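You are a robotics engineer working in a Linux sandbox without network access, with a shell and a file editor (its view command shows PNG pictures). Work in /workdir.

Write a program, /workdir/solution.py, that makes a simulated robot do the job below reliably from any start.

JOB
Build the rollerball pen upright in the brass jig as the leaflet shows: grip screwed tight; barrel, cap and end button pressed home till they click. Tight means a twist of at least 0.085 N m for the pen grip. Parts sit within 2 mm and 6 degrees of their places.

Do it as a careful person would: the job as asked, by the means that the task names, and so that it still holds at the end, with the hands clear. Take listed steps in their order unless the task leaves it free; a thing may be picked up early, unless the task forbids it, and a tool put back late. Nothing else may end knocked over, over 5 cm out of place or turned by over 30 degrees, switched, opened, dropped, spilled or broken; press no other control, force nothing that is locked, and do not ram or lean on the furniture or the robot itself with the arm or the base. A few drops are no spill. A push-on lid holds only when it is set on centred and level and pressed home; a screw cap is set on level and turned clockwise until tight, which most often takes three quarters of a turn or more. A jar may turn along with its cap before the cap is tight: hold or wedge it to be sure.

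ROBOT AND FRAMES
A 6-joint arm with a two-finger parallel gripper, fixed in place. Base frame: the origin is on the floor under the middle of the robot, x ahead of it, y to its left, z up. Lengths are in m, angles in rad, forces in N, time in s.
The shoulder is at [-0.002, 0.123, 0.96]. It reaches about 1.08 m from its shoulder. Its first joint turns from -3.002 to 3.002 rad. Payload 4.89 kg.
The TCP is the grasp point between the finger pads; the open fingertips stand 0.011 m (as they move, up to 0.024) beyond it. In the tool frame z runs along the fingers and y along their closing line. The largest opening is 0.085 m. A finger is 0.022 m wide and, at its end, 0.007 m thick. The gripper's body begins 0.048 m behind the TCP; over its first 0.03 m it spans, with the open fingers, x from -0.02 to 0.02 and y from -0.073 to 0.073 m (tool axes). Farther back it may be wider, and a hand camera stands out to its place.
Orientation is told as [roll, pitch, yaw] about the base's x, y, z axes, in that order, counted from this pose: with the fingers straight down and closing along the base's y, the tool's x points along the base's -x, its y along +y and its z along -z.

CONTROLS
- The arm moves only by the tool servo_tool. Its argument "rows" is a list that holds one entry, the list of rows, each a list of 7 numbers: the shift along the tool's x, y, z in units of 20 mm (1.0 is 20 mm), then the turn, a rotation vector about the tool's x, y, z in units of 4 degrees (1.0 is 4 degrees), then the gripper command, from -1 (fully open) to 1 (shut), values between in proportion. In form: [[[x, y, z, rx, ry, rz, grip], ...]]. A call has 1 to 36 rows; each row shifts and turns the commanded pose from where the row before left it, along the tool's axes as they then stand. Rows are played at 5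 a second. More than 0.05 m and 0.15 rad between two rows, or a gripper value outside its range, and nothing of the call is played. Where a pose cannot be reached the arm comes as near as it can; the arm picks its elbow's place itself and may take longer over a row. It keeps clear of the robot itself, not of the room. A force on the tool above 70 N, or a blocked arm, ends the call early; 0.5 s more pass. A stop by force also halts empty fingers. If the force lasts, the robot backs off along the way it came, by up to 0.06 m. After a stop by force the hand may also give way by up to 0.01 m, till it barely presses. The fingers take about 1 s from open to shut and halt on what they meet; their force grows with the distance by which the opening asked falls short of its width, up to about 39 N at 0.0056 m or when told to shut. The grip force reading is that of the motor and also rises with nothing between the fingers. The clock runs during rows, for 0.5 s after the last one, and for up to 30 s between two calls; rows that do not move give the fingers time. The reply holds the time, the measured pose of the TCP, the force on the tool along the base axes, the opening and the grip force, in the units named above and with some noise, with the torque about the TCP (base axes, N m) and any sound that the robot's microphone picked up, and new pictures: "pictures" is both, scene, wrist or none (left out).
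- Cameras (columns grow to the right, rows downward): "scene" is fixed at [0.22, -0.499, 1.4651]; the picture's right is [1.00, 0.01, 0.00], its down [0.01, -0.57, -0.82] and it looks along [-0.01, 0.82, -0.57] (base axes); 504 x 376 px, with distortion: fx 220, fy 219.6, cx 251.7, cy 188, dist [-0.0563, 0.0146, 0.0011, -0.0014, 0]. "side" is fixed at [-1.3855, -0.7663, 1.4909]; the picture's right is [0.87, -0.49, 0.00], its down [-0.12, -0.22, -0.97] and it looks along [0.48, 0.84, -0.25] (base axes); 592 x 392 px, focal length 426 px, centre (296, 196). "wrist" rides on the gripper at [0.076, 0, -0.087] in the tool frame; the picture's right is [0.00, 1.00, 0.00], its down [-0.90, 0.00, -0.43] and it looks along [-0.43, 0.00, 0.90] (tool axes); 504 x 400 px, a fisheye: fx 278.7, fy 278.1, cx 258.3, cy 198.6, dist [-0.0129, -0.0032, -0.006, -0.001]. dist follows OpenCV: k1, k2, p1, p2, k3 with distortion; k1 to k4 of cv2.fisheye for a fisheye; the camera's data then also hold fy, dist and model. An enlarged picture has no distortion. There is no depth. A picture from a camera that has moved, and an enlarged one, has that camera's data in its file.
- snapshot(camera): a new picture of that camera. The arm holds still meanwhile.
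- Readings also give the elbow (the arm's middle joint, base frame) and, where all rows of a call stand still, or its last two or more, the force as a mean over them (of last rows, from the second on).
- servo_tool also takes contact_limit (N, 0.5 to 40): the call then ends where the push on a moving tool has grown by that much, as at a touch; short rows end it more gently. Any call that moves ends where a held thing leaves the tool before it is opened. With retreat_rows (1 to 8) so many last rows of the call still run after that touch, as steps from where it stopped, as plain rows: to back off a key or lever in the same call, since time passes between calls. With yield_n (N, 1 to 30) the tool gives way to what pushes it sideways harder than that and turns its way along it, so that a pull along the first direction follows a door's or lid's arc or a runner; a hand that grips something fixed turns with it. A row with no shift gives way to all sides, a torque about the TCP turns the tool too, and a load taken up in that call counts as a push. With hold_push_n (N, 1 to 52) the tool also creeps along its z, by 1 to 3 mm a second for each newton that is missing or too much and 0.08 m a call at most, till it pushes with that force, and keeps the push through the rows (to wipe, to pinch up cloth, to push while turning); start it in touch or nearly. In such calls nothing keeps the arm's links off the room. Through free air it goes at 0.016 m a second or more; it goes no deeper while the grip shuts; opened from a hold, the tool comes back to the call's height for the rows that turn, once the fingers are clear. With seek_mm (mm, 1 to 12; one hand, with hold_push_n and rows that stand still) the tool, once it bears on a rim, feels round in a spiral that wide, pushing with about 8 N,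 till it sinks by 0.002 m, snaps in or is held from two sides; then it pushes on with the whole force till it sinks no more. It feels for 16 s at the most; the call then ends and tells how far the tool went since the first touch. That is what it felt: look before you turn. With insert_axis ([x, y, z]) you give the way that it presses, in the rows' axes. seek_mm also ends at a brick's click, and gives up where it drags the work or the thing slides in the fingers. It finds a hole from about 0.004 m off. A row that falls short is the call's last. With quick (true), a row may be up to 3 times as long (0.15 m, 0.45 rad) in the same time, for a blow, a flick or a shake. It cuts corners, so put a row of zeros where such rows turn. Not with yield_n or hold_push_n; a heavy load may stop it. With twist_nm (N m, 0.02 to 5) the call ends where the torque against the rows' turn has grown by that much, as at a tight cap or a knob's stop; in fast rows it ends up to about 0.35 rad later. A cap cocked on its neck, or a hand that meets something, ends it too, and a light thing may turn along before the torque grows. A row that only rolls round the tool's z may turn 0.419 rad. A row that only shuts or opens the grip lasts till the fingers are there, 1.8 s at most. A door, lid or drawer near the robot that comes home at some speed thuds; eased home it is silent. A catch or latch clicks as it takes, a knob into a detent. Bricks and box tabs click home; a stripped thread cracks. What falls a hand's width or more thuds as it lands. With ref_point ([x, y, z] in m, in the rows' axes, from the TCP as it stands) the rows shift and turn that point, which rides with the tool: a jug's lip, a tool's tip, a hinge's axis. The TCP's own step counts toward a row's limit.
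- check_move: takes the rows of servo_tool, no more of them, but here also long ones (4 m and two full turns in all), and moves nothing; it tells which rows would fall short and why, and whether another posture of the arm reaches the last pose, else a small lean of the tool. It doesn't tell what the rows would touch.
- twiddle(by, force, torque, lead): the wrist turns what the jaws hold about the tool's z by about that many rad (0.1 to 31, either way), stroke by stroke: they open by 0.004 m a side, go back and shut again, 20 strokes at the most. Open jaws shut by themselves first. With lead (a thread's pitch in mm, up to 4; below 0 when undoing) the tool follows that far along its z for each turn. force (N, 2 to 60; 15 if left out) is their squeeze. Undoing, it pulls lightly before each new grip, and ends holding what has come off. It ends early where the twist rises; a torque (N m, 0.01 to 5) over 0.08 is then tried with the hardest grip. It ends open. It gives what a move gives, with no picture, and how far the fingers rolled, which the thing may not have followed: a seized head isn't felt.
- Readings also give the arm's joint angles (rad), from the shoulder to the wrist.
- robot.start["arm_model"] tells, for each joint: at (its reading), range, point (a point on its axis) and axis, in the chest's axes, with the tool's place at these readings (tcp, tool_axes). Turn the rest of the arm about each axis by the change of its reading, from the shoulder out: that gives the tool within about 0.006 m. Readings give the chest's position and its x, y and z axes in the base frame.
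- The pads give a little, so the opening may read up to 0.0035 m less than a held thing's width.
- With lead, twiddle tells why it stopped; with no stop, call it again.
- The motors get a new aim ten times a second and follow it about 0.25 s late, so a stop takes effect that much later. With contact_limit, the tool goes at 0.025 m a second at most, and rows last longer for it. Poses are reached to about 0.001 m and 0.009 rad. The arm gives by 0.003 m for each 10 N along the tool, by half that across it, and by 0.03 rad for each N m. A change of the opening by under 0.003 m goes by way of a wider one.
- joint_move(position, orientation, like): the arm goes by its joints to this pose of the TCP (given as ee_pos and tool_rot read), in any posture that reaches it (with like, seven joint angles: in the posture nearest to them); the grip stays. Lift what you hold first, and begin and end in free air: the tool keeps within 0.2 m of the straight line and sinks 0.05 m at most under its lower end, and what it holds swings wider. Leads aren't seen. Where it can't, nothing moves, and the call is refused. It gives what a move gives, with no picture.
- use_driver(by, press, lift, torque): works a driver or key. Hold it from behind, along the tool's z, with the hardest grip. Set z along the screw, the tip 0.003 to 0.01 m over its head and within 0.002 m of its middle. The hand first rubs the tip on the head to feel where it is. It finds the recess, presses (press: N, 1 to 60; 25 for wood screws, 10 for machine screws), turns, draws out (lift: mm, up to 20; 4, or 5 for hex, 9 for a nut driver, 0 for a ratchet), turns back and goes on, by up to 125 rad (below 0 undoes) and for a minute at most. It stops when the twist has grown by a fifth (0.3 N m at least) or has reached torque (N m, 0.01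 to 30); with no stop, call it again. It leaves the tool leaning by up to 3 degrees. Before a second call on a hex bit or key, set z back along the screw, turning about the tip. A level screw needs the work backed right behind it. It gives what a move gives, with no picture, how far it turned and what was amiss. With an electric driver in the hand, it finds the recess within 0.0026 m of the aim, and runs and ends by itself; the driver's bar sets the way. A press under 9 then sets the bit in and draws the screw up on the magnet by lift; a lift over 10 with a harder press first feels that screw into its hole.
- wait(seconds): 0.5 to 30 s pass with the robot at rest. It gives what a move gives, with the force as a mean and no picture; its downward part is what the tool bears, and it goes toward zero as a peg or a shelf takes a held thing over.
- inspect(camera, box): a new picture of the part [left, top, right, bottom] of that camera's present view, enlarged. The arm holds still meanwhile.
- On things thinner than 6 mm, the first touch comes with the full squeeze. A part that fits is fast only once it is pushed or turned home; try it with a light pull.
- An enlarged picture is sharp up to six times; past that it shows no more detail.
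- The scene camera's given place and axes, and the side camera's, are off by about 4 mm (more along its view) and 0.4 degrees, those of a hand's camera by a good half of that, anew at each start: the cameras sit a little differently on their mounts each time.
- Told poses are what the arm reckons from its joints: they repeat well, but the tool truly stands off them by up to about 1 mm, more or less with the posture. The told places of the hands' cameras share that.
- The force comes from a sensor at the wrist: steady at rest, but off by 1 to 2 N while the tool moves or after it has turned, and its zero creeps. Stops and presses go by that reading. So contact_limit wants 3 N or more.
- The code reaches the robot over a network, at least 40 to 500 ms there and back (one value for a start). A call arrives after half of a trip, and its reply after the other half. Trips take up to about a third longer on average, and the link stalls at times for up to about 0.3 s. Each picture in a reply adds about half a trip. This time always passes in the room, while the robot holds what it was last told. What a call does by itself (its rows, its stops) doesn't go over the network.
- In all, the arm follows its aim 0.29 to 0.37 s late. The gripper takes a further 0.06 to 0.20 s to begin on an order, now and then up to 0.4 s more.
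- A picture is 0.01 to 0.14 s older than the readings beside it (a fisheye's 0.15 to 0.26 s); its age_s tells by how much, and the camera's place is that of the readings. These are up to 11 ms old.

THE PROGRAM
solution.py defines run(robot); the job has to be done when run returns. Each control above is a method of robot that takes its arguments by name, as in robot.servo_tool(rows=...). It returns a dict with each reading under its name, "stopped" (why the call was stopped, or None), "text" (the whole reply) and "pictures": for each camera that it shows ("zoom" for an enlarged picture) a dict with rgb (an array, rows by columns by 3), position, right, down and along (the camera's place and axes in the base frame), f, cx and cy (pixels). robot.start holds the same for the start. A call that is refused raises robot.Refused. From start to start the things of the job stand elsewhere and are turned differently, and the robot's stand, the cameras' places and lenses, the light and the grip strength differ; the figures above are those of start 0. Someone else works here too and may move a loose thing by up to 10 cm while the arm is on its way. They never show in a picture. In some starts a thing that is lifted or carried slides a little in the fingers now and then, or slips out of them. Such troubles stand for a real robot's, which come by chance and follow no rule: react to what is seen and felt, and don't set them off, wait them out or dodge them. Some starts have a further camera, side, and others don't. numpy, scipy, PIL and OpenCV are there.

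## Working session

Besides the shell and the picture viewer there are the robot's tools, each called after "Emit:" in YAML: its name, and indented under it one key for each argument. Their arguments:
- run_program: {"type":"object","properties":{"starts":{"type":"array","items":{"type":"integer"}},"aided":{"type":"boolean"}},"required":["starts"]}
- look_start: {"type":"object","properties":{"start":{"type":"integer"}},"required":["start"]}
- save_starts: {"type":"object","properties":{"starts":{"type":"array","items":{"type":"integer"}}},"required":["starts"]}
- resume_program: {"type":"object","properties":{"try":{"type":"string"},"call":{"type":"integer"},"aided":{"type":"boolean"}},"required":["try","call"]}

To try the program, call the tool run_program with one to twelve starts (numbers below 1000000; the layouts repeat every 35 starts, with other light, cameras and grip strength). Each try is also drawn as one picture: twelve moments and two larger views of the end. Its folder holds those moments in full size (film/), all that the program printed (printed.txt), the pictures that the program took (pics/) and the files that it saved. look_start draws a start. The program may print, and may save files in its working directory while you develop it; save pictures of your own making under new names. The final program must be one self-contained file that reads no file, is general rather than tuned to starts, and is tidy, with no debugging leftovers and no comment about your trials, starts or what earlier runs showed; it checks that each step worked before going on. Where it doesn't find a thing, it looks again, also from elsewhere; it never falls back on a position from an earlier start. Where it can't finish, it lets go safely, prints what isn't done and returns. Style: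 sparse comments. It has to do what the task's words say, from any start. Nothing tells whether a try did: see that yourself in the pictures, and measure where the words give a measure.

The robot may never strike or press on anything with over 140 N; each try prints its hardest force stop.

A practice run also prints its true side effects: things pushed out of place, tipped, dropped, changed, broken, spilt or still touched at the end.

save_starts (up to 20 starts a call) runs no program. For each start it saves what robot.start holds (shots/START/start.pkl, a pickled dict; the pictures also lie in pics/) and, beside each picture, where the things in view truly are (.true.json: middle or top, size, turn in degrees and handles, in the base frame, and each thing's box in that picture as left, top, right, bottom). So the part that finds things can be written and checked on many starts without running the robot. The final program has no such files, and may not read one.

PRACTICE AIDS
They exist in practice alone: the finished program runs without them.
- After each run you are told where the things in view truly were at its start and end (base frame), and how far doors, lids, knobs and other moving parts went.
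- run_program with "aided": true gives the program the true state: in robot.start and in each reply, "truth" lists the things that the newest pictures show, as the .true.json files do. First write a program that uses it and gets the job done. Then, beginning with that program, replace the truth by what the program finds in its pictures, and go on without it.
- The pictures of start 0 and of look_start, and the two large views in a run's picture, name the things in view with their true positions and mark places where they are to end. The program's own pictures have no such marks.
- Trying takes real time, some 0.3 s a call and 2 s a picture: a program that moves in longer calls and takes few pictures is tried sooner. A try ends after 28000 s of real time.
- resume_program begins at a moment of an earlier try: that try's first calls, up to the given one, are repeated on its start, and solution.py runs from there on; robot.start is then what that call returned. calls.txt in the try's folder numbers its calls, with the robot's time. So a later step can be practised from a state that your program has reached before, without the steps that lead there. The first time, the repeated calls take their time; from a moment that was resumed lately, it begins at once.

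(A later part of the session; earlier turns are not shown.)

```bash
cd /workdir; cat src/e_finding.py src/f_arm.py
```

```text
# ---------------------------------------------------------------- finding things

class Grid:
    """A square raster on the table."""

    def __init__(self, middle, half, cell):
        self.corner, self.cell, self.count = middle[:2] - half, cell, int(2 * half / cell)

    def cells(self, points):
        return ((points[..., :2] - self.corner) / self.cell).round().astype(np.int32)

    def points(self, heights):
        v, u = np.indices((self.count, self.count)) * self.cell
        return np.dstack([self.corner[0] + u, self.corner[1] + v, heights + 0 * u])

    def read(self, image, points):
        u, v = np.moveaxis(self.cells(points).clip(0, self.count - 1), -1, 0)
        return image[v, u]

    def relief(self, things, floor, margin=0.0):
        """The height of the things over each cell, each widened by the margin."""
        heights = np.full((self.count, self.count), floor, np.float32)
        solids = [pose(corners) for shape, pose in things for corners, _, _ in shape.pieces]
        for corners in sorted(solids, key=lambda c: c[:, 2].max()):
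            hull, top = cv2.convexHull(self.cells(corners)), corners[:, 2].max()
            cv2.fillConvexPoly(heights, hull, top)
            cv2.polylines(heights, [hull], True, top, max(1, round(2 * margin / self.cell)))
        return heights


def spots_in(image, sigma):
    return blur(image, sigma) - blur(image, 4 * sigma)


def mean_over(image, mask):
    return cv2.filter2D(image, -1, mask / mask.sum())


def peaks(image, apart, count, least):
    """Rows and columns of the highest local maxima."""
    found = np.argwhere((image == cv2.dilate(image, np.ones((apart, apart)))) & (image > least))
    return [tuple(cell) for cell in sorted(found, key=lambda cell: -image[tuple(cell)])[:count]]


def best_placing(shape, places, yaws, views):
    """The upright pose, of all these places and yaws, whose colours agree best."""
    places = np.repeat(places, np.shape(yaws)[-1], 0)
    yaws = np.broadcast_to(yaws, (len(places) // np.shape(yaws)[-1], np.shape(yaws)[-1]))
    turns = Rotation.from_rotvec(yaws.reshape(-1, 1) * UP).as_matrix()
    score, area = agreement(shape, places, turns, views, [view.evidence for view in views])
    best = np.argmax(score / (area + 0.2 * area.max() + 1e-9))
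    return Pose(places[best], turns[best])


def jig_hints(view):
    """Rays towards brass on dark walnut, each with its strength."""
    r, g, b = cv2.split(view.logs * LOG_STEP)
    scale = view.focal / 0.75
    brass = spots_in(g - b - 0.8 * (r - g), 8 * MM * scale)
    walnut, dark = spots_in(r - g - 0.3 * (g - b), 20 * MM * scale), spots_in(-g, 20 * MM * scale)
    hint = np.cbrt(brass.clip(min=0) * walnut.clip(min=0) * dark.clip(min=0))
    return [(hint[cell], view.ray(np.array(cell[::-1]))) for cell in peaks(hint, 31, 4, 0.02)]


def guess_jig(view, ray):
    """A rough pose for a jig near a ray of the view."""
    origin, scale = view.camera.p, view.focal / 0.75
    brass = blur(presence(view.evidence, [BRASS]), 8 * MM * scale)
    away = np.linalg.norm(np.dstack(np.indices(brass.shape)[::-1]) - view.project(origin + ray), axis=2)
    ray = view.ray(np.array(np.unravel_index(np.argmax(brass * (away < 0.03 * scale)), brass.shape)[::-1]))
    for _ in range(2):
        places = origin + ray * np.arange(0.4, 1.2, 0.02)[:, None] - 30 * MM * UP
        pose = best_placing(ROUGH_JIG, places, np.arange(18) * np.pi / 18, [view])
        pose, _ = climb(ROUGH_JIG, pose, [view], [view.evidence], np.array([4 * MM, 4 * MM, 0, 0, 0, 0.1]))
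        ray = unit(pose.p + 30 * MM * UP - origin)
    return pose


def fit_jig(views, guess):
    """Fits the jig from several distances along the first view's line of sight; gives pose and quality."""
    sight, fits = guess.p + 25 * MM * UP - views[0].camera.p, []
    for nearer in np.arange(-0.08, 0.25, 0.04):
        pose = guess.shifted(-nearer * sight)
        for reach in (6 * MM, 3 * MM):
            pose, support = refine(JIG, pose, views, [0.05] * 3 + [0, 0, 0.2], reach=reach)
        fits.append((pose, support * colour_share(JIG, pose, views, [view.evidence for view in views])))
    return max(fits, key=lambda fit: fit[1])


def fit_leaflet(views, jig):
    """The leaflet's stand faces the jig from a little way off."""
    angles, ranges = np.meshgrid(np.radians(np.arange(0, 360, 5)), np.arange(0.14, 0.4, 0.02))
    angles, ranges = angles.reshape(-1, 1), ranges.reshape(-1, 1)
    places = jig.p + ranges * np.c_[np.cos(angles), np.sin(angles), 0 * angles]
    pose = best_placing(ROUGH_LEAFLET, places, angles - np.pi / 2 + np.radians(np.arange(-24, 25, 8)), views)
    maps = [view.evidence for view in views]
    pose, _ = climb(ROUGH_LEAFLET, pose, views, maps, np.array([0.02, 0.02, 0, 0, 0, 0.08]))
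    for reach in (0.03, 0.01):
        pose, support = refine(LEAFLET, pose, views, [0.03, 0.03, 3 * MM, 0, 0, 0.1], reach=reach)
    return pose, support * colour_share(ROUGH_LEAFLET, pose, views, maps)


def colour_map(views, maps, colours, points):
    """How much the views agree that a raster of points has one of the colours."""
    total, count = 0.0, 1.0
    for view, evidence in zip(views, maps):
        share, seen = view.flat(blur(presence(evidence, colours), 1.2), points)
        total, count = total + share * seen, count + seen
    return np.float32(total / count)


def fit_slab(shape, views, jig, others, stock=()):
    """Finds a slab of pale wood on the pale table: its top is brighter than its sides and its shadow."""
    grid = Grid(jig.p, 0.45, 2 * MM)
    maps = [view.evidence for view in views]
    marks = [(part.slots[-1, 0], colour_map(views, maps, part.colours, grid.points(jig.p[2] + (part.slots[0] + part.mark)[2])))
             for part in stock]
    half_length, half_width, top = shape.pieces[0][0].max(0)
    points = grid.points(jig.p[2] + top)
    total, count = np.zeros((*points.shape[:2], 3), np.float32), np.full(points.shape[:2], 0.01, np.float32)
    for view in views:
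        wood, seen = view.flat(presence(view.evidence, [WOOD]), points)
        flat = view.flat(blur(view.logs.mean(2) * LOG_STEP, 1.2), points)[0]
        dx, dy = (cv2.Sobel(flat, -1, *order) / 4 for order in ((1, 0), (0, 1)))
        norm = np.sqrt(dx * dx + dy * dy + 0.12 ** 2)
        total += np.dstack([dx / norm, dy / norm, wood]) * seen[..., None]
        count += seen
    dx, dy, wood = cv2.split(total / count[..., None])
    wood[(grid.relief(others, 0) > 0) | (count < 1)] = -1
    reach = int(np.hypot(half_length, half_width) / grid.cell) + 2
    v, u = (np.indices((2 * reach + 1,) * 2) - reach) * grid.cell
    yaws, scores = np.radians(np.arange(0, 180, 2.5)), []
    for c, s in np.float32(np.c_[np.cos(yaws), np.sin(yaws)]):
        x, y = c * u + s * v, c * v - s * u
        past_end, past_side = np.abs(x) - half_length, np.abs(y) - half_width
        ends, sides = (np.abs(past_end) < grid.cell) & (past_side < 0), (np.abs(past_side) < grid.cell) & (past_end < 0)
        along, across = c * dx + s * dy, c * dy - s * dx
        score = mean_over(wood, (past_end < 0) & (past_side < 0)).clip(min=0) ** 3
        for way in (-1, 1):
            score *= (mean_over(-way * along, ends & (way * x > 0)) + 0.05).clip(min=0) ** 0.5
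            score *= (mean_over(-way * across, sides & (way * y > 0)) + 0.05).clip(min=0) ** 0.5
        for slot, mark in marks:
            score *= 0.1 + mean_over(mark, np.hypot(np.abs(x) - slot, y) < 8 * MM)
        scores.append(score.astype(np.float16))
    scores, fits = np.array(scores), []
    for cell in peaks(scores.max(0).astype(np.float32), 15, 3, 0):
        for flip in (0, np.pi):
            pose = upright(points[cell] - UP * top, yaws[scores[(..., *cell)].argmax()] + flip)
            pose, support = refine(shape, pose, views, [5 * MM, 5 * MM, 0, 0, 0, 0.05], others, 2 * MM)
            fits.append((pose, support * float(scores[(..., *cell)].max()) ** 0.5))
    return max(fits, key=lambda fit: fit[1], default=(None, 0.0))


def part_hints(part, views, maps, grid, ground):
    """Places on the ground (a relief) where the views show a spot of the part's colours."""
    points = grid.points(ground + part.girth / 2)
    hint = spots_in(colour_map(views, maps, part.colours, points), max(part.girth, 10 * MM) / 4 / grid.cell)
    return [(hint[cell], points[cell]) for cell in peaks(hint, 11, 6, max(0.02, 0.25 * hint.max()))]


def distinct(scores, turns, count):
    """The indices of the best attitudes that are unlike each other."""
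    left, chosen = np.argsort(-scores), []
    while len(left) and len(chosen) < count:
        chosen.append(left[0])
        left = left[np.sum(turns[left] * turns[left[0]], (1, 2)) < 2.5]
    return chosen


def likeness(part, pose, views, maps, unexplained, others):
    """How well the part's colours fill its outline, and no more than that."""
    within = colour_share(part.rough, pose, views, maps, others)
    return within * (1 - spill(part.shape, pose, views, unexplained, part.colours)) ** 2


def unsupported(part, pose, others):
    """Whether the part's upper half is near nothing that it could lean on."""
    points = pose(part.rough.skin[:, :3])
    upper = points[points[:, 2] > points[:, 2].mean()]
    return all(shape.gap(place.local(upper)) > 4 * MM for shape, place in others)


def fit_part(part, views, maps, others, spot, floors, rests=None):
    """Tries the part's ways to rest, on floors of these heights, with its mark over the spot."""
    views, maps = zip(*[(view, m) for view, m in zip(views, maps) if view.holds(view.project(spot), -20)] or [(views[0], maps[0])])
    trials = []
    for turns, floor in itertools.product(rests or part.rests, floors):
        leaning = turns is LEANING or turns is PROPPED
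        lowest = (turns[:, 2] @ part.shape.corners.T).min(1)
        places = np.c_[spot[:2] - (turns @ part.mark)[:, :2], floor - lowest]
        shifts = np.r_[[0 * X], 4 * MM * ring_of(6)]
        scores = np.array([agreement(part.rough, places + shift, turns, views, maps)[0] for shift in shifts])
        for best in distinct(scores.max(0), turns, 6 if leaning else 4):
            slide = 3 * MM + (part.length / 6 if abs(turns[best, 2, 2]) < 0.5 else 0)
            spread = np.array([slide, slide, 2 * MM * leaning, 0.2 * leaning, 0.2 * leaning, 0.15])
            pose = Pose(places[best] + shifts[scores[:, best].argmax()], turns[best])
            pose, score = climb(part.rough, pose, views, maps, spread, others)
            if turns is not PROPPED or not unsupported(part, pose, others):
                trials.append((score * (0.9 if leaning else 1), pose, spread + [0, 0, 0.5 * MM, 0.02, 0.02, 0]))
    trials.sort(key=lambda trial: -trial[0])
    fits = [(None, 0.0)]
    for score, pose, spread in trials[:6]:
        if score > 0.7 * trials[0][0]:
            pose, support = refine(part.shape, pose, views, spread, others, pivot=part.middle)
            fits.append((pose, support * likeness(part, pose, views, maps, maps, others)))
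    return max(fits, key=lambda fit: fit[1])


# ---------------------------------------------------------------- the arm

SHOULDER = np.array([0.06, 0.0, 0.96])
UPPER_ARM, FOREARM, WRIST_OFFSET, WRIST_LINK, TOOL_LENGTH = 0.425, 0.392, 0.134, 0.1, 0.242
LINK_RADIUS, EASY_SPAN, FULL_SPAN = 0.06, 0.805, 0.812
CAMERA = np.array([0.076, 0.0, -0.087])
FULLY_OPEN, THREAD_PITCH = 0.085, 1.0
GIVE = 0.3 * MM    # of the arm, for each newton
ROOMY = 14 * MM    # the distance kept from things on the way


class Trouble(Exception):
    """A step did not work."""


def dot(a, b):
    return np.sum(a * b, -1, keepdims=True)


def posture(p, R):
    """For arrays of hand poses: which ones are in easy reach, the first and last joint, and points in the links."""
    wrist = p - TOOL_LENGTH * R[..., 2] - SHOULDER
    radius = np.hypot(wrist[..., :1], wrist[..., 1:2]).clip(min=WRIST_OFFSET)
    base = np.arctan2(wrist[..., 1:2], wrist[..., :1]) - np.arcsin(WRIST_OFFSET / radius)
    out = np.cos(base) * X + np.sin(base) * Y
    left = np.cross(UP, out)
    link = unit(np.cross(R[..., 2], left))
    end = wrist - WRIST_LINK * link - WRIST_OFFSET * left
    span = np.linalg.norm(end, axis=-1, keepdims=True)
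    bend = np.arccos(((span ** 2 + UPPER_ARM ** 2 - FOREARM ** 2) / (2 * span * UPPER_ARM)).clip(-1, 1))
    pitch = np.arctan2(dot(end, out), end[..., 2:]) - bend
    elbow = UPPER_ARM * (np.sin(pitch) * out + np.cos(pitch) * UP)
    roll = np.arctan2(-dot(R[..., 0], np.cross(R[..., 2], link)), -dot(R[..., 0], link))
    easy = (span < EASY_SPAN) & (radius > 0.22) & (pitch > -0.3) & (np.abs(roll) < 2.9)
    easy &= np.abs(dot(R[..., 2], left)) < 0.9
    links = [end, wrist, wrist - WRIST_LINK * link, end + 0.06 * left]
    links += [end + share * (elbow - end) for share in (0.15, 0.3, 0.5)]
    return easy[..., 0], base[..., 0], roll[..., 0], np.stack(links, -2) + SHOULDER


def drawn_in(p, R):
    """The hand places, drawn level towards the shoulder where they are out of reach."""
    _, base, _, links = posture(p, R)
    out, end = np.cos(base)[..., None] * X + np.sin(base)[..., None] * Y, links[..., 0, :] - SHOULDER
    return p - out * (dot(end, out) - np.sqrt((FULL_SPAN ** 2 - end[..., 2:] ** 2).clip(min=0))).clip(min=0)


def chart(pose):
    """Place, lean and heading as numbers that interpolate without winding the wrist through its stop."""
    lean = swing(-UP, pose.axis)
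    heading = bearing(-(turn(-lean) @ pose.R)[:, 0])
    _, base, roll, _ = posture(pose.p, pose.R)
    return np.r_[pose.p, lean, base - roll + wrap(heading - base + roll)]


def line(start, goal, step, turn_step):
    """Poses from the start (left out) to the goal."""
    a, b = chart(start), chart(goal)
    count = max(np.linalg.norm((b - a)[:3]) / step, np.linalg.norm((b - a)[3:]) / turn_step, 1)
    charts = np.linspace(a, b, int(np.ceil(count - 1e-6)) + 1)[1:]
    return [Pose(c[:3], turn(c[3:6]) @ hand_turn(c[6])) for c in charts]


def path(poses, step, turn_step):
    return [pose for start, goal in zip(poses, poses[1:]) for pose in line(start, goal, step, turn_step)]


def stack(poses):
    return np.array([pose.p for pose in poses]), np.array([pose.R for pose in poses])


class Arm:
    """Keeps track of the commanded pose (aim) and the measured one."""

    def __init__(self, robot):
        self.robot, self.asked, self.clicked = robot, FULLY_OPEN, False
        self.note(robot.start)
        self.aim = self.pose

    def note(self, reply):
        self.pose = Pose(reply["ee_pos"], Rotation.from_euler("xyz", reply["tool_rot"]).as_matrix() @ DOWNWARD)
        self.opening = reply["grip_width"]
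        self.clicked |= any(sound in reply["text"].partition("heard:")[2] for sound in ("snap", "click"))
        return reply["stopped"] if "stopped" in reply else None

    @property
    def holding(self):
        return self.asked == 0 and self.opening > 2 * MM

    def play(self, poses, **options):
        """Leads the aim through the poses; tells why the arm stopped early, if it did."""
        for first in range(0, len(poses), 36):
            rows = []
            for pose in poses[first:first + 36]:
                step, self.aim = self.aim.inverse() @ pose, pose
                rows.append([*step.p / 0.02, *turn_vector(step.R) / np.radians(4), 1 - 2 * self.asked / FULLY_OPEN])
            stopped = self.note(self.robot.servo_tool(rows=[np.array(rows).tolist()], **options))
            if stopped:
                self.aim = self.pose
                return stopped
        return None

    def move(self, *goals, step=0.035, turn_step=0.12):
        p, R = stack(path([self.aim, *goals], step, turn_step))
        poses = path([self.aim, *map(Pose, drawn_in(p, R), R)], 0.045, 0.14)
        stopped = self.play(poses + poses[-1:])
        miss = self.aim.inverse() @ self.pose
        if np.linalg.norm(miss.p) > 1.5 * MM or np.linalg.norm(turn_vector(miss.R)) > 0.008:
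            self.aim = self.pose
        if stopped or np.linalg.norm(miss.p) > 8 * MM:
            raise Trouble(f"a move ended early ({stopped or 'out of reach'})")

    def rise(self, by, step=8 * MM):
        self.move(self.aim.shifted(UP * by), step=step)

    def descend(self, by, force, gently=8 * MM, step=0.7 * MM):
        """Goes straight down, the last stretch gently; tells whether it met something."""
        start, slower, end = self.aim, self.aim.shifted(-UP * max(0.0, by - gently)), self.aim.shifted(-UP * by)
        if by > 0 and self.play(line(start, slower, 3.5 * MM, 1) + line(slower, end, step, 1), contact_limit=force):
            self.aim = Pose([*start.p[:2], self.pose.p[2]], start.R)
            return True
        return False

    def centre(self, held_point, place, tolerance=0.3 * MM):
        """Brings a point of the tool frame over a place. The servo swallows small steps, so it hops."""
        for _ in range(3):
            miss = (place - self.pose(held_point)) * [1, 1, 0]
            if np.linalg.norm(miss) < tolerance:
                break
            goal = self.aim.shifted(miss)
            self.move(goal.shifted(2 * MM * UP + 1.5 * MM * unit(miss)), goal)

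    def grip(self, opening):
        self.asked = min(opening, FULLY_OPEN)
        self.play([self.aim] * 2)

    def twiddle(self, by, torque):
        stopped = self.note(self.robot.twiddle(by=by, lead=THREAD_PITCH, torque=torque))
        self.aim, self.asked = self.pose, self.opening
        return stopped


# ---------------------------------------------------------------- keeping clear

def box_points(x, y, z, pitch):
    """Points on the faces of a box with these ranges (mm)."""
    axes = [np.linspace(*span, int(np.ceil((span[1] - span[0]) / pitch)) + 1) for span in (x, y, z)]
    points = np.array(list(itertools.product(*axes)))
    return points[np.any((points == points.min(0)) | (points == points.max(0)), 1)] * MM


@functools.cache
def hand_points(opening_mm):
    """Points on the fingers, and points on the rest of the hand."""
    pad, back, knuckle = finger_boxes(opening_mm * MM)
    y = opening_mm / 2
    finger = np.concatenate([box_points((-x, x), (y0, y1), (z0, z1), 4) for x, y0, y1, z0, z1 in (pad, back)])
    links = np.r_[box_points((-knuckle[0], knuckle[0]), knuckle[1:3], knuckle[3:], 6),
                  box_points((-20, 20), (y + 2, y + 34), (-48, -27), 7)]
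    side = np.r_[finger, links]
    body = [box_points((-20, 20), (-y - 2, y + 2), (-46, -33), 5), box_points((-20, 20), (-56 - 0.4 * y, 56 + 0.4 * y), (-82, -46), 10),
            box_points((60, 98), (-15, 15), (-112, -60), 10), box_points((-56, -30), (-15, 15), (-105, -60), 10)]
    body += [(ring_of(20) * 42 - UP * z) * MM for z in range(82, 240, 14)]
    return np.r_[side, side * [1, -1, 1]], np.concatenate(body)


class Room:
    """Things as heights over the table; whatever is clear of them is also clear on its way straight up."""

    def __init__(self, things, floor, middle):
        self.things, self.floor, self.middle, self.reliefs = things, floor, middle, {}

    def heights(self, points, margin):
        if margin not in self.reliefs:
            grid = Grid(self.middle, 0.55 + 6 * margin, max(1 * MM, margin / 6))
            self.reliefs[margin] = grid, grid.relief(self.things, self.floor, margin)
        grid, relief = self.reliefs[margin]
        return grid.read(relief, points)

    def sunk(self, points, p, R, margin):
        """For each pose: how far the deepest of its points lies under the heights."""
        placed = points @ R.transpose(0, 2, 1) + p[:, None]
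        return (self.heights(placed, margin) - placed[..., 2]).max(1)

    def lack(self, p, R, opening, margin):
        """For each hand pose: how far it must rise to come clear; below 0 if it is clear."""
        fingers, body = hand_points(round(opening / MM))
        links = posture(p, R)[3]
        arm = (self.heights(links, LINK_RADIUS + 0.01) - links[..., 2]).max(1) + LINK_RADIUS
        return np.max([self.sunk(fingers, p, R, margin), self.sunk(body, p, R, margin + 4 * MM) + 3 * MM, arm], 0)
```

```bash
cd /workdir; cat src/g_bench.py
```

```text
# ---------------------------------------------------------------- surveying the bench

TALLEST, SURE = 0.14, 0.2
HEADINGS = np.radians(np.arange(0, 360, 15))
VIEWING_TURNS = np.array([hand_turn(heading, lean) for heading in HEADINGS
                          for lean in (-0.55, -0.25, 0, 0.25, 0.5, 0.75)])
ZONES = [(-0.24, 0.02), (-0.12, 0.15), (0, 0), (0.12, 0.15), (0.24, 0.02)]
OUTER_ZONES = [(0.42, 0.0), (0.32, 0.2), (0, 0.26), (-0.32, 0.2), (-0.38, -0.08)]


class Bench:
    """The robot and what it knows of the things before it."""

    def __init__(self, robot):
        self.robot, self.arm = robot, Arm(robot)
        picture = robot.start["pictures"].get("wrist") or robot.snapshot(camera="wrist")["pictures"]["wrist"]
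        self.eye = Eye(picture, self.arm.pose)
        self.fixtures, self.loose, self.built = {}, {}, {}
        self.jig = self.held = self.grasp = None

    def things(self, *without):
        parts = {**self.loose, **self.built}
        return [*self.fixtures.items(), *((part.shape, pose) for part, pose in parts.items() if part not in without)]

    def room(self, *without):
        return Room(self.things(*without), self.jig.p[2], self.jig.p)

    def airspace(self):
        """While a part is not accounted for, it may stand anywhere."""
        known = {*self.loose, *self.built, self.held}.issuperset(PARTS)
        return Room(self.things(), self.jig.p[2] + (0 if known else TALLEST), self.jig.p)

    def clear_heights(self, room, p, R):
        """For each hand pose: the least height at which the hand and what it holds have room."""
        lack = room.lack(p, R, max(self.arm.opening, self.arm.asked), ROOMY)
        if self.held:
            lack = np.maximum(lack, room.sunk(self.grasp(self.held.rough.skin[:, :3]), p, R, ROOMY))
        return p[:, 2] + lack + 12 * MM

    def travel(self, goal):
        """Goes over all things to the goal, or to the lowest roomy pose above it."""
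        arm, room = self.arm, self.airspace()
        p, R = stack([arm.aim, *line(arm.aim, goal, 8 * MM, 0.035)])
        least = self.clear_heights(room, p, R)
        first, last = least[0], max(least[-1], goal.p[2])
        for _ in range(2):
            low = np.maximum(p[:, 2], ndimage.maximum_filter1d(least, 5))
            p[:, 2] = np.minimum(np.maximum.accumulate(low), np.maximum.accumulate(low[::-1])[::-1])
            least = self.clear_heights(room, drawn_in(p, R), R)
        if p[:, 2].max() > max(arm.aim.p[2], goal.p[2]) + 0.4:
            raise Trouble("the way is blocked")
        if first > arm.aim.p[2] + 4 * MM:
            arm.move(Pose(p[0], R[0]), step=8 * MM)
        stops = [*range(0, len(p) - 1, 3), len(p) - 1]
        arm.move(*(Pose(p[i], R[i]) for i in stops), step=0.025 if self.held else 0.035)
        if last < p[-1, 2] - 4 * MM:
            arm.move(*line(Pose(p[-1], goal.R), Pose([*goal.p[:2], last], goal.R), 0.012, 1), step=0.02)

    def zoom(self, box):
        picture = self.robot.inspect(camera="wrist", box=[float(edge) for edge in box])["pictures"]["zoom"]
        return View(picture, self.arm.pose, self.arm.opening, self.eye)

    def look(self, point, radius):
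        return self.zoom(self.eye.box(self.arm.pose, point, radius))

    def look_anew(self, point, radius, distance, seen, target=None, tilt=0.45, gaze=0.2):
        """A view of the point from a direction not yet seen, best at this tilt and this angle to the fingers."""
        R = np.tile(VIEWING_TURNS, (2, 1, 1))
        farther = np.repeat([1, 1.35], len(VIEWING_TURNS))
        sights = R @ [-np.sin(gaze), 0, np.cos(gaze)]
        p = point - distance * farther[:, None] * sights - R @ self.eye.mount.p
        easy, _, roll, _ = posture(p, R)
        easy &= self.airspace().lack(p, R, self.arm.opening, 30 * MM) < -15 * MM
        rays = point - sights[:, None] * np.arange(0.012, 0.15, 0.004)[:, None]
        hidden = np.any(self.room(target).heights(rays, 4 * MM) > rays[..., 2], 1)
        apart = [np.arccos((sights @ unit(point - view.camera.p)).clip(-1, 1)) for view in seen]
        winding = np.abs(roll - posture(self.arm.pose.p, self.arm.pose.R)[2])
        cost = (1.2 * np.abs(np.arccos(-sights[:, 2].clip(-1, 1)) - tilt) - np.min([0.85 + 0 * roll, *apart], 0)
                + farther + 0.5 * hidden + 0.05 * winding + 0.03 * np.abs(roll))
        for best in np.flatnonzero(easy)[cost[easy].argsort()][:3]:
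            with contextlib.suppress(Trouble):
                self.travel(Pose(p[best], R[best]))
                return [self.look(point, radius)]
        return []

    def look_twice(self, point, radius, distance, target=None, tilt=0.45):
        views = self.look_anew(point, radius, distance, [], target, tilt)
        return views + self.look_anew(point, radius, distance, views, target, tilt)

    def perch(self, azimuth, towards=None):
        """Takes the camera to a place high over the table's near end."""
        place = SHOULDER + 0.34 * level(azimuth) + 0.545 * UP
        R = hand_turn(azimuth if towards is None else bearing(towards - place), 0.35)
        self.arm.move(Pose(place - R @ self.eye.mount.p, R))

    def confirm_jig(self, azimuth, wide, ray):
        """Looks at a likely spot from two places; tells whether the jig and its leaflet are there."""
        spot = wide[0].camera.p + 0.75 * ray
        self.perch(azimuth, spot)
        views = [self.look(spot, 0.11)]
        self.eye.balance(views)
        for view in wide:
            view.classify()
        jig, quality = fit_jig(views, guess_jig(views[0], ray))
        if quality < 0.08:
            return False
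        self.perch(azimuth + np.copysign(0.45, wrap(bearing(jig.p - SHOULDER) - azimuth)), jig.p)
        views.append(self.look(jig.p, 0.11))
        jig, quality = fit_jig(views, jig)
        leaflet, leaflet_quality = fit_leaflet([*wide, *views, self.look(jig.p, 0.33)], jig)
        self.place_fixtures(jig, leaflet)
        return quality > 0.16 and leaflet_quality > 0.25

    def find_jig(self):
        """Looks down from high up, first straight ahead and then to the sides; gives the wide pictures."""
        arm, (u, _), side = self.arm, self.eye.centre, 0.46 * self.eye.size[0]
        arm.rise(max(0.0, SHOULDER[2] + 0.37 - arm.pose.p[2]), 0.035)
        for azimuth in bearing(arm.pose.p - SHOULDER) + np.array([0, -0.5, 0.5, -1.1, 1.1]):
            self.perch(azimuth)
            wide = [self.zoom([left, 0, left + side, side]) for left in (u - side + 8, u - 8)]
            for _, ray in sorted(jig_hints(wide[0]) + jig_hints(wide[1]), key=lambda hint: -hint[0])[:4]:
                with contextlib.suppress(Trouble):
                    if self.confirm_jig(azimuth, wide, ray):
                        return wide
        raise Trouble("the jig was not found")

    def place_fixtures(self, jig, leaflet):
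        """The jig's x is taken to the right of someone who reads the leaflet."""
        self.jig = upright(jig.p, leaflet.yaw + wrap(jig.yaw - leaflet.yaw, np.pi))
        leaflet = upright([*leaflet.p[:2], jig.p[2]], leaflet.yaw)
        self.fixtures.update({JIG: self.jig, LEAFLET: leaflet, WALL: leaflet})

    def calibrate(self):
        """Measures the jig, and with it the error of the camera's mount, from several sides."""
        views = self.look_twice(self.jig.p + 0.03 * UP, 0.08, 0.32)
        jig, _ = refine(JIG, self.jig, views, [0.03] * 3 + [0, 0, 0.1], reach=0.012)
        for distance, tilt, gaze in ((0.28, 0.0, 0.55), (0.33, 0.9, 0.15), (0.33, 0.55, 0.55), (0.33, 0.9, 0.4)):
            views += self.look_anew(jig.p + 0.025 * UP, 0.065, distance, views, tilt=tilt, gaze=gaze)
        self.eye.balance(views)
        for reach in (4 * MM, 1.5 * MM):
            jig, support = refine(JIG, jig, views, [0.03] * 3 + [0, 0, 0.1], reach=reach, calibrate=True)
        if support < 0.35:
            raise Trouble("the jig could not be measured")
        self.place_fixtures(jig, self.fixtures[LEAFLET])
        return views

    def scan(self, zones):
        return [view for x, y in zones for view in self.look_twice(self.jig([x, -y, 0.02]), 0.16, 0.45)]

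    def floors(self, spot):
        """The heights of the table and of the slabs that lie at the spot or close by."""
        slabs = [(self.fixtures[shape], shape.slab.corners.max(0)) for shape in SLABS]
        past = [(np.max(np.abs(pose.local(spot))[:2] - size[:2]), size[2]) for pose, size in slabs]
        heights = [top for by, top in past if by < 15 * MM] + [0.0] * int(min(past)[0] > -15 * MM)
        return self.jig.p[2] + np.array(heights)

    def hints(self, part, views, maps, middle, half):
        """Where in a square about the middle the part may be: strength, spot and whether that is a slot."""
        grid = Grid(middle, half, 1.5 * MM)
        ground = grid.relief([(shape.slab, self.fixtures[shape]) for shape in SLABS], self.jig.p[2])
        slots = [slot for slot in self.fixtures[BLOCK](part.slots) if np.abs(slot - middle)[:2].max() < half]
        return [(1.0, slot, True) for slot in slots] + [
            (strength / (1 + (np.linalg.norm(spot - self.jig.p) / 0.36) ** 6), spot, False)
            for strength, spot in part_hints(part, views, maps, grid, ground)]

    def identify(self, part, views, middle, half=0.03):
        """The best fit of the part in a square about the middle, and its quality."""
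        others = self.things(part)
        maps = [view.unexplained(others) for view in views]
        fits = [(None, 0.0)]
        for _, spot, slotted in self.hints(part, views, maps, middle, half)[:3]:
            floors, rests = (spot[2:], part.rests[:1]) if slotted else (self.floors(spot), part.rests)
            fits.append(fit_part(part, views, maps, others, spot, floors, rests))
            if fits[-1][1] > 1.5 * SURE:
                break
        return max(fits, key=lambda fit: fit[1])

    def missing(self):
        return [part for part in PARTS if part not in {*self.loose, *self.built, self.held}]

    def examine(self, part, spot, slotted=False):
        """Looks closely at a spot and notes the missing parts there that could be taken for this one."""
        middle, radius = spot + (part.middle if slotted else 0.008 * UP), max(0.04, 0.7 * part.length)
        views = self.look_twice(middle, radius, 0.26, tilt=0.6)
        alike = [other for other in self.missing() if {*other.colours} & {*part.colours} or len(other.slots) > 1]
        while alike and views:
            fits = {other: self.identify(other, views, spot) for other in alike}
            alike = sorted((other for other in alike if fits[other][1] > SURE), key=lambda other: fits[other][1])
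            if alike:
                best = alike.pop()
                pose = fits[best][0]
                if np.linalg.norm((pose(best.rough.skin[:, :3]) - spot)[:, :2], axis=1).min() < 12 * MM:
                    self.loose[best] = pose

    def follow_hints(self, views, middle, half):
        """Examines the likeliest spots in the views till no part is missing."""
        tried = []
        for _ in range(3 + 2 * len(self.missing())):
            maps = [view.unexplained(self.things()) for view in views] if self.missing() else []
            hints = [(strength, part, spot, slotted) for part in self.missing()
                     for strength, spot, slotted in self.hints(part, views, maps, middle, half)
                     if all(np.linalg.norm((spot - old)[:2]) > 12 * MM for old in tried)]
            if not hints:
                break
            _, part, spot, slotted = max(hints, key=lambda hint: hint[0])
            tried.append(spot)
            self.examine(part, spot, slotted)

    def search_everywhere(self):
        for zones in (ZONES, OUTER_ZONES, np.add(ZONES + OUTER_ZONES, (0.06, -0.04))):
            if self.missing():
                self.follow_hints(self.scan(zones), self.jig.p, 0.55)
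        if self.missing():
            raise Trouble("not found: " + ", ".join(part.name for part in self.missing()))

    def find_again(self, part, near):
        """Looks for a part that may have moved: where it was, round about, and then everywhere."""
        self.loose.pop(part, None)
        self.built.pop(part, None)
        slotted = any(np.linalg.norm(slot - near) < 6 * MM for slot in self.fixtures[BLOCK](part.slots))
        self.examine(part, near, slotted)
        if self.missing():
            self.follow_hints(self.look_twice(near, 0.15, 0.4), near, 0.16)
        self.search_everywhere()

    def fingers_down(self, point, opening, headings=HEADINGS):
        """The roomiest upright hand pose with the fingertips at the point."""
        R = np.array([hand_turn(heading) for heading in headings])
        p = np.tile(point + tip_length(opening) * UP, (len(R), 1))
        easy, _, roll, _ = posture(p, R)
        room = self.room(*self.built)
        cost = sum(room.lack(p, R, opening, margin).clip(min=-4 * MM) for margin in (3 * MM, 12 * MM))
        best = np.argmin(cost / MM + np.abs(roll) + 1000 * ~easy)
        return Pose(p[best], R[best])

    def press_on(self, hand, force):
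        """Presses with shut fingertips on what they meet at this pose; gives the height at which they rest."""
        arm = self.arm
        self.travel(hand)
        arm.grip(0.0)
        arm.centre(np.zeros(3), hand.p)
        beyond = 5 * MM + 2 * force * GIVE
        if not arm.descend(arm.pose.p[2] - hand.p[2] + beyond, force, beyond + 4 * MM, (0.4 + 0.02 * force) * MM):
            raise Trouble("the fingertips met nothing")
        return arm.pose.p[2] - tip_length(0.0)

    def calibrate_closely(self, views):
        """Feels the jig's true height and measures the camera's mount again at working distance."""
        top = self.jig.p + BARREL.mouth * UP
        rise = self.press_on(self.fingers_down(top, 0.0), 3) - top[2]
        if abs(rise) > 6 * MM:
            raise Trouble("the jig's top is not where it was seen")
        self.arm.rise(0.02)
        self.arm.grip(0.03)
        close = []
        for _ in range(3):
            close += self.look_anew(top, 0.03, 0.165, close, tilt=0.42, gaze=0.42)
        jig = self.jig.shifted(rise * UP)
        for reach in (3 * MM, 1 * MM):
            jig, _ = refine(JIG, jig, views + 2 * close, [0.01, 0.01, 0, 0, 0, 0.05], self.things()[1:], reach, calibrate=True)
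        for poses in (self.fixtures, self.loose):
            poses.update({thing: pose.shifted(jig.p - self.jig.p) for thing, pose in poses.items()})
        self.place_fixtures(jig, self.fixtures[LEAFLET])

    def survey(self):
        self.fixtures, self.loose, self.eye.error = {}, {}, np.zeros(6)
        self.find_jig()
        jig_views = self.calibrate()
        views = self.scan(ZONES)
        self.place_fixtures(self.jig, refine(LEAFLET, self.fixtures[LEAFLET], views, [0.03, 0.03, 0, 0, 0, 0.1], reach=0.015)[0])
        for shape, stock in ((BOARD, ()), (BLOCK, (BARREL, RING))):
            pose, quality = fit_slab(shape, views, self.jig, self.things(), stock)
            if quality < 0.02:
                raise Trouble("the parts block or the peg board was not found")
            self.fixtures[shape] = pose
        self.follow_hints(views, self.jig.p, 0.42)
        self.search_everywhere()
        self.calibrate_closely(jig_views)
```

```bash
cd /workdir; cat src/h_grasps.py
```

```text
# ---------------------------------------------------------------- choosing a grasp

LEANS = np.radians(np.arange(-54, 55, 9))
PAD_RIM = np.array([(x, 0, 0) for x in range(-10, 11, 2)] + list(itertools.product((-11, 11), [0], range(-24, 1, 2)))) * MM
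STEEPEST, TIP_OVER = np.radians([62, 72])
STAND_OFF = 36 * MM    # from the pen, while the camera measures both it and the held part

Clearance = collections.namedtuple("Clearance", "margin gap play cost")
Plan = collections.namedtuple("Plan", "score hand opening solid goal direct")
CLEARANCES = [Clearance(9 * MM, 3 * MM, 8 * MM, 0.0), Clearance(9 * MM, 1.3 * MM, 8 * MM, 0.1),
              Clearance(4 * MM, 1.3 * MM, 7 * MM, 0.25), Clearance(4 * MM, 0.0, 7 * MM, 0.4),
              Clearance(1.5 * MM, 0.6 * MM, 4.5 * MM, 0.5), Clearance(1 * MM, 0.0, 4.5 * MM, 0.7)]


class Grasps:
    """All ways to close the fingers on a part, as arrays: across its zone or its body, or on its ends."""

    def __init__(self, part, pose, way):
        lying = abs(pose.axis[2]) < 0.3
        low, high = part.zone[0] * (way == "zone" or not lying), part.zone[1]
        touch = np.arange(low + 0.5 * MM, high, MM)[:, None] * UP
        heights = np.linspace(low - 4 * MM, high + 2 * MM, 14)
        self.solid, headings, offsets, along = part.shape.corners, HEADINGS, np.arange(-7, 8, 3.5) * MM, pose.axis
        if way == "ends":
            self.solid, touch = self.solid[self.solid[:, 0] < 9 * MM], part.middle + 4 * MM * ring_of(8)
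            headings = bearing(pose.axis) + np.array([-0.5, 0.5]) * np.pi
            heights, offsets, along = np.arange(-8, 0) * MM, np.arange(-8, 9) * MM, UP
        elif abs(pose.axis[2]) < 0.99:
            headings, offsets = bearing(pose.axis) + np.array([0, np.pi]), np.arange(-9, 9, 0.75) * MM
        elif part.period:
            headings = pose.yaw + np.pi / 2 + np.arange(0, 6.2, part.period)
        turns = np.array([hand_turn(heading, lean) for heading in headings for lean in LEANS])
        t, h, o = np.indices((len(turns), len(heights), len(offsets))).reshape(3, -1)
        in_tool, axes = turns.transpose(0, 2, 1) @ pose.R, unit(along @ turns * [1, 0, 1])[t]
        across = in_tool[:, 1] @ self.solid.T
        self.width, self.R, self.lean = np.ptp(across, axis=1)[t], turns[t], LEANS[t % len(LEANS)]
        # The part's foot, seen from the point between the fingertips.
        foot = offsets[o, None] * np.cross(axes, Y) - heights[h, None] * axes
        x, _, z = np.moveaxis(foot[:, None] + (touch @ in_tool.transpose(0, 2, 1))[t], -1, 0)
        touching = (np.min([11 * MM - np.abs(x), -z, z + 26 * MM], 0) / (3 * MM)).clip(0, 1)
        hold = (touching.sum(1) / min(len(touch), 12)).clip(max=1)
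        rim = PAD_RIM - foot[:, None]
        aside = np.abs(dot(rim, np.cross(axes, Y)[:, None]))
        self.lowest = (dot(rim, axes[:, None]) + 2 * (aside - 4 * MM).clip(min=0)).min((1, 2))
        self.seat_lean = np.arctan2(-axes[:, 0], -axes[:, 2])
        foot += tip_length(self.width.min()) * UP - (across.min(1) + across.max(1))[t, None] / 2 * Y
        self.sight = self.seat_lean + np.arctan2(CAMERA[0] - foot[:, 0], foot[:, 2] - CAMERA[2])
        self.p = pose.p - np.einsum("nij,nj->ni", self.R, foot)
        easy, _, roll, _ = posture(self.p, self.R)
        self.usable = easy & posture(self.p + 0.05 * UP, self.R)[0] & (hold > min(0.3, 25 * part.girth))
        off_middle = np.sum(touching * np.abs(x), 1) / (touching.sum(1) + 1e-9)
        self.score = hold - 12 * off_middle - 0.12 * np.abs(self.lean) - 0.03 * np.abs(roll)


class Planner:
    """Finds a grasp that can take a part to its seat, or else to a roomier place."""

    def __init__(self, bench, part):
        self.part, self.jig, self.bench = part, bench.jig, bench
        self.around, self.beside_pen = bench.room(part), bench.room(part, *bench.built)
        self.pen = Room([(other.shape, pose) for other, pose in bench.built.items()], 0.0, self.jig.p)

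    def reachable(self, pose, grasps, scores, clearance):
        """The grasps, best first, at which the open hand touches nothing."""
        on_pen = np.linalg.norm((pose.p - self.jig.p)[:2]) < 6 * MM
        room, itself = self.beside_pen if on_pen else self.around, Room([(self.part.shape, pose)], 0.0, pose.p)
        order = np.flatnonzero(grasps.usable & np.isfinite(scores))
        points = np.concatenate(hand_points(round((grasps.width.min() + clearance.play) / MM)))
        for few in (points[points[:, 2] == points[:, 2].max()], points[::29]):
            order = order[room.sunk(few, grasps.p[order], grasps.R[order], clearance.margin) < -clearance.gap]
        order = order[np.argsort(-scores[order])]
        while len(order):
            batch, order = order[:150], order[150:]
            p, R, opening = grasps.p[batch], grasps.R[batch], grasps.width[batch].max() + clearance.play
            clear = room.lack(p, R, opening, clearance.margin) < -clearance.gap
            clear &= posture(p + (room.lack(p, R, opening, ROOMY)[:, None] + ROOMY) * UP, R)[0]
            clear &= itself.sunk(np.concatenate(hand_points(round(opening / MM))), p, R, 0.5 * MM) < 0
            for index in batch[clear]:
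                if grasps.usable[index]:
                    yield index, Pose(grasps.p[index], grasps.R[index]), opening
            order = order[grasps.usable[order]]

    def seat(self, grasp, opening):
        """The best hand pose that holds the part on its seat, with its cost."""
        yaws = np.arange(0, 6.2, self.part.period if self.part is BARREL else np.pi / 12)
        seats = [self.jig @ upright(self.part.seat * UP, yaw) for yaw in yaws]
        p, R = stack([seat @ grasp.inverse() for seat in seats])
        easy, _, roll, _ = posture(p, R)
        above = p + (self.part.mouth - self.part.seat + 0.04) * UP
        easy &= posture(above, R)[0]
        easy &= self.beside_pen.lack(above - 1.5 * STAND_OFF * np.cross(UP, R[..., 1]), R, opening, ROOMY) < 0
        easy &= self.beside_pen.lack(p, R, opening, 4 * MM) < -1 * MM
        easy &= self.pen.sunk(hand_points(round(opening / MM))[1], p, R, 4 * MM) < 0
        crowded = self.beside_pen.lack(p, R, opening, 45 * MM) > 0
        cost = np.where(easy, 0.03 * np.abs(roll) + 0.1 * crowded + 0.1 * (self.part is CLIP) * (yaws != 0), np.inf)
        return cost.min(), Pose(p[cost.argmin()], R[cost.argmin()])

    def direct(self, pose):
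        grasps, (worst, best), plans = Grasps(self.part, pose, "zone"), self.part.clear, []
        scores = grasps.score - 0.2 * np.abs(grasps.seat_lean) - 0.3 * (best - grasps.lowest).clip(min=0) / (best - worst)
        scores -= 0.25 * (grasps.sight > 1.1) + 0.5 * (grasps.sight < 0.2) * self.part.slender    # hard to measure
        scores -= 0.7 * (self.part is CLIP) * (grasps.width > CLIP.girth + 0.7 * MM)    # a pad on its arm twists it
        scores[(np.abs(grasps.seat_lean) > STEEPEST) | (grasps.lowest < worst)] = -np.inf
        for clearance in CLEARANCES:
            grasps.usable &= scores - clearance.cost > max([plan.score for plan in plans], default=-np.inf)
            for index, hand, opening in self.reachable(pose, grasps, scores, clearance):
                cost, goal = self.seat(hand.inverse() @ pose, opening)
                if np.isfinite(cost):
                    plans.append(Plan(scores[index] - clearance.cost - cost, hand, opening, grasps.solid, goal, True))
                    break
                grasps.usable &= (np.abs(grasps.seat_lean - grasps.seat_lean[index]) > 0.05) | (
                    np.abs(grasps.lowest - grasps.lowest[index]) > 3 * MM)
        return max(plans, key=lambda plan: plan.score, default=None)

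    def free_spots(self):
        """The roomiest places on the table between the slabs and the leaflet, and on the peg board."""
        grid, fixtures, spots = Grid(self.jig.p, 0.4, 4 * MM), self.bench.fixtures, []
        relief = grid.relief(self.around.things, self.jig.p[2]) + grid.relief([(LEAFLET, fixtures[LEAFLET])], 0, 0.04)
        for shapes, floor, weight in (((*SLABS, LEAFLET), 0, 3), ([BOARD], BOARD.slab.corners[:, 2].max(), 1)):
            feet = np.concatenate([fixtures[shape](shape.slab.corners) for shape in shapes])
            inside = cv2.fillConvexPoly(np.zeros(relief.shape, np.uint8), cv2.convexHull(grid.cells(feet)), 1)
            free = relief < self.jig.p[2] + floor + 2 * MM
            space = np.minimum(ndimage.distance_transform_edt(free), weight * ndimage.distance_transform_edt(inside))
            spots += [grid.points(relief)[cell] for cell in peaks(np.float32(space), 11, 3, 3)]
        return spots

    def set_down(self, grasp, opening, lean):
        """Hand poses that lay the held part down, each with how far the part would fall."""
        for spot, heading in itertools.product(self.free_spots(), HEADINGS[::2]):
            R = hand_turn(heading, lean)
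            points = grasp(self.part.rough.skin[:, :3]) @ R.T
            p = spot - np.r_[(points.min(0) + points.max(0))[:2] / 2, points[:, 2].min()]
            fall = max(0.0, self.around.lack(p[None], R[None], opening, 6 * MM)[0] + 0.5 * MM)
            room = self.around.heights(points + p, 4 * MM).max() < spot[2] + 2 * MM
            if room and fall < 5 * MM and posture(p, R)[0] and posture(p + 0.06 * UP, R)[0]:
                yield Pose(p + fall * UP, R), fall

    def ways_aside(self, pose):
        """Sets of grasps, each with the leans at which to lay the part down again, and a cost."""
        grasps, lying = Grasps(self.part, pose, "body"), abs(pose.axis[2]) < 0.3
        yield grasps, grasps.lean - (pose.axis[2] < -0.7) * np.copysign(TIP_OVER, grasps.lean), 0.2 * (self.part is CLIP)
        if lying and not self.part.slender:
            grasps = Grasps(self.part, pose, "ends")
            yield grasps, grasps.lean, 0.3 * (self.part is not CLIP)
            if self.part is CLIP:
                arm_x, _, arm_z = (pose.R[:, 0] @ grasps.R).T
                yield grasps, np.arctan2(arm_x, arm_z), -0.6

    def detour(self, pose):
        """A grasp that lays the part down elsewhere: on its side if it stood on its head, the clip on its arm."""
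        picks = []
        for grasps, leans, cost in self.ways_aside(pose):
            down = np.sin(leans)[:, None] * grasps.R[..., 0] + np.cos(leans)[:, None] * grasps.R[..., 2]
            pads = dot(grasps.p, down)[:, 0] + tip_length(grasps.width) * np.cos(leans) + 11 * MM * np.abs(np.sin(leans))
            fall = pads + 1.5 * MM - (down @ pose(self.part.shape.corners).T).max(1)
            scores = grasps.score - cost - 150 * fall.clip(min=0) * (leans != grasps.lean)
            scores[(leans < -0.95) | (leans > 0.65)] = -np.inf
            for clearance in CLEARANCES:
                for index, hand, opening in itertools.islice(self.reachable(pose, grasps, scores, clearance), 1):
                    picks.append((scores[index] - clearance.cost, hand, opening, grasps.solid, leans[index]))
        for score, hand, opening, solid, lean in sorted(picks, key=lambda pick: -pick[0]):
            grasp = hand.inverse() @ pose
            onward = []
            for goal, fall in self.set_down(grasp, opening, lean):
                follow = self.direct(goal.shifted(-fall * UP) @ grasp)
                onward.append(((follow.score if follow else np.random.uniform(-1.1, -1)) - 80 * fall, goal))
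            if onward:
                prospect, goal = max(onward, key=lambda pair: pair[0])
                return Plan(min(score, prospect) - 0.25, hand, opening, solid, goal, False)
        return None

    def plan(self, pose, choosy):
        plans = [self.direct(pose)]
        if not plans[0] or (choosy and plans[0].score < 0):
            plans.append(self.detour(pose))
        return max(filter(None, plans), key=lambda plan: plan.score, default=None)

    def drag(self, pose):
        """A hand pose with the shut fingertips on the part, and the level stroke that brings it to more room."""
        points, strokes = pose(self.part.rough.skin[:, :3]), 0.03 * ring_of(16)
        middle, placed = points.mean(0), points + strokes[:, None]
        cost = sum((self.around.heights(placed, margin * MM) > points[:, 2].min() + 3 * MM).mean(1) for margin in (1, 9, 30))
        cost += 10 * np.linalg.norm(middle + strokes[:, None] - self.free_spots(), axis=2).min(1)
        stroke = strokes[cost.argmin()]
        top = points[np.argmax(points[:, 2] - 0.3 * np.linalg.norm(points - middle, axis=1))] + tip_length(0.0) * UP
        p, R = stack([Pose(top + by * unit(stroke), hand_turn(heading)) for by in (0, 3 * MM, 6 * MM) for heading in HEADINGS])
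        easy, _, roll, _ = posture(p, R)
        lack = np.max([self.around.lack(p + share * stroke, R, 0.0, 1.5 * MM) for share in (0, 0.5, 1)], 0)
        best = np.argmin(lack.clip(min=-2 * MM) + 0.2 * np.linalg.norm(p - top, axis=1) + 0.2 * MM * np.abs(roll) + ~easy)
        if lack[best] > 0 or not easy[best]:
            raise Trouble(f"the {self.part.name} cannot be reached")
        return Pose(p[best], R[best]), stroke
```

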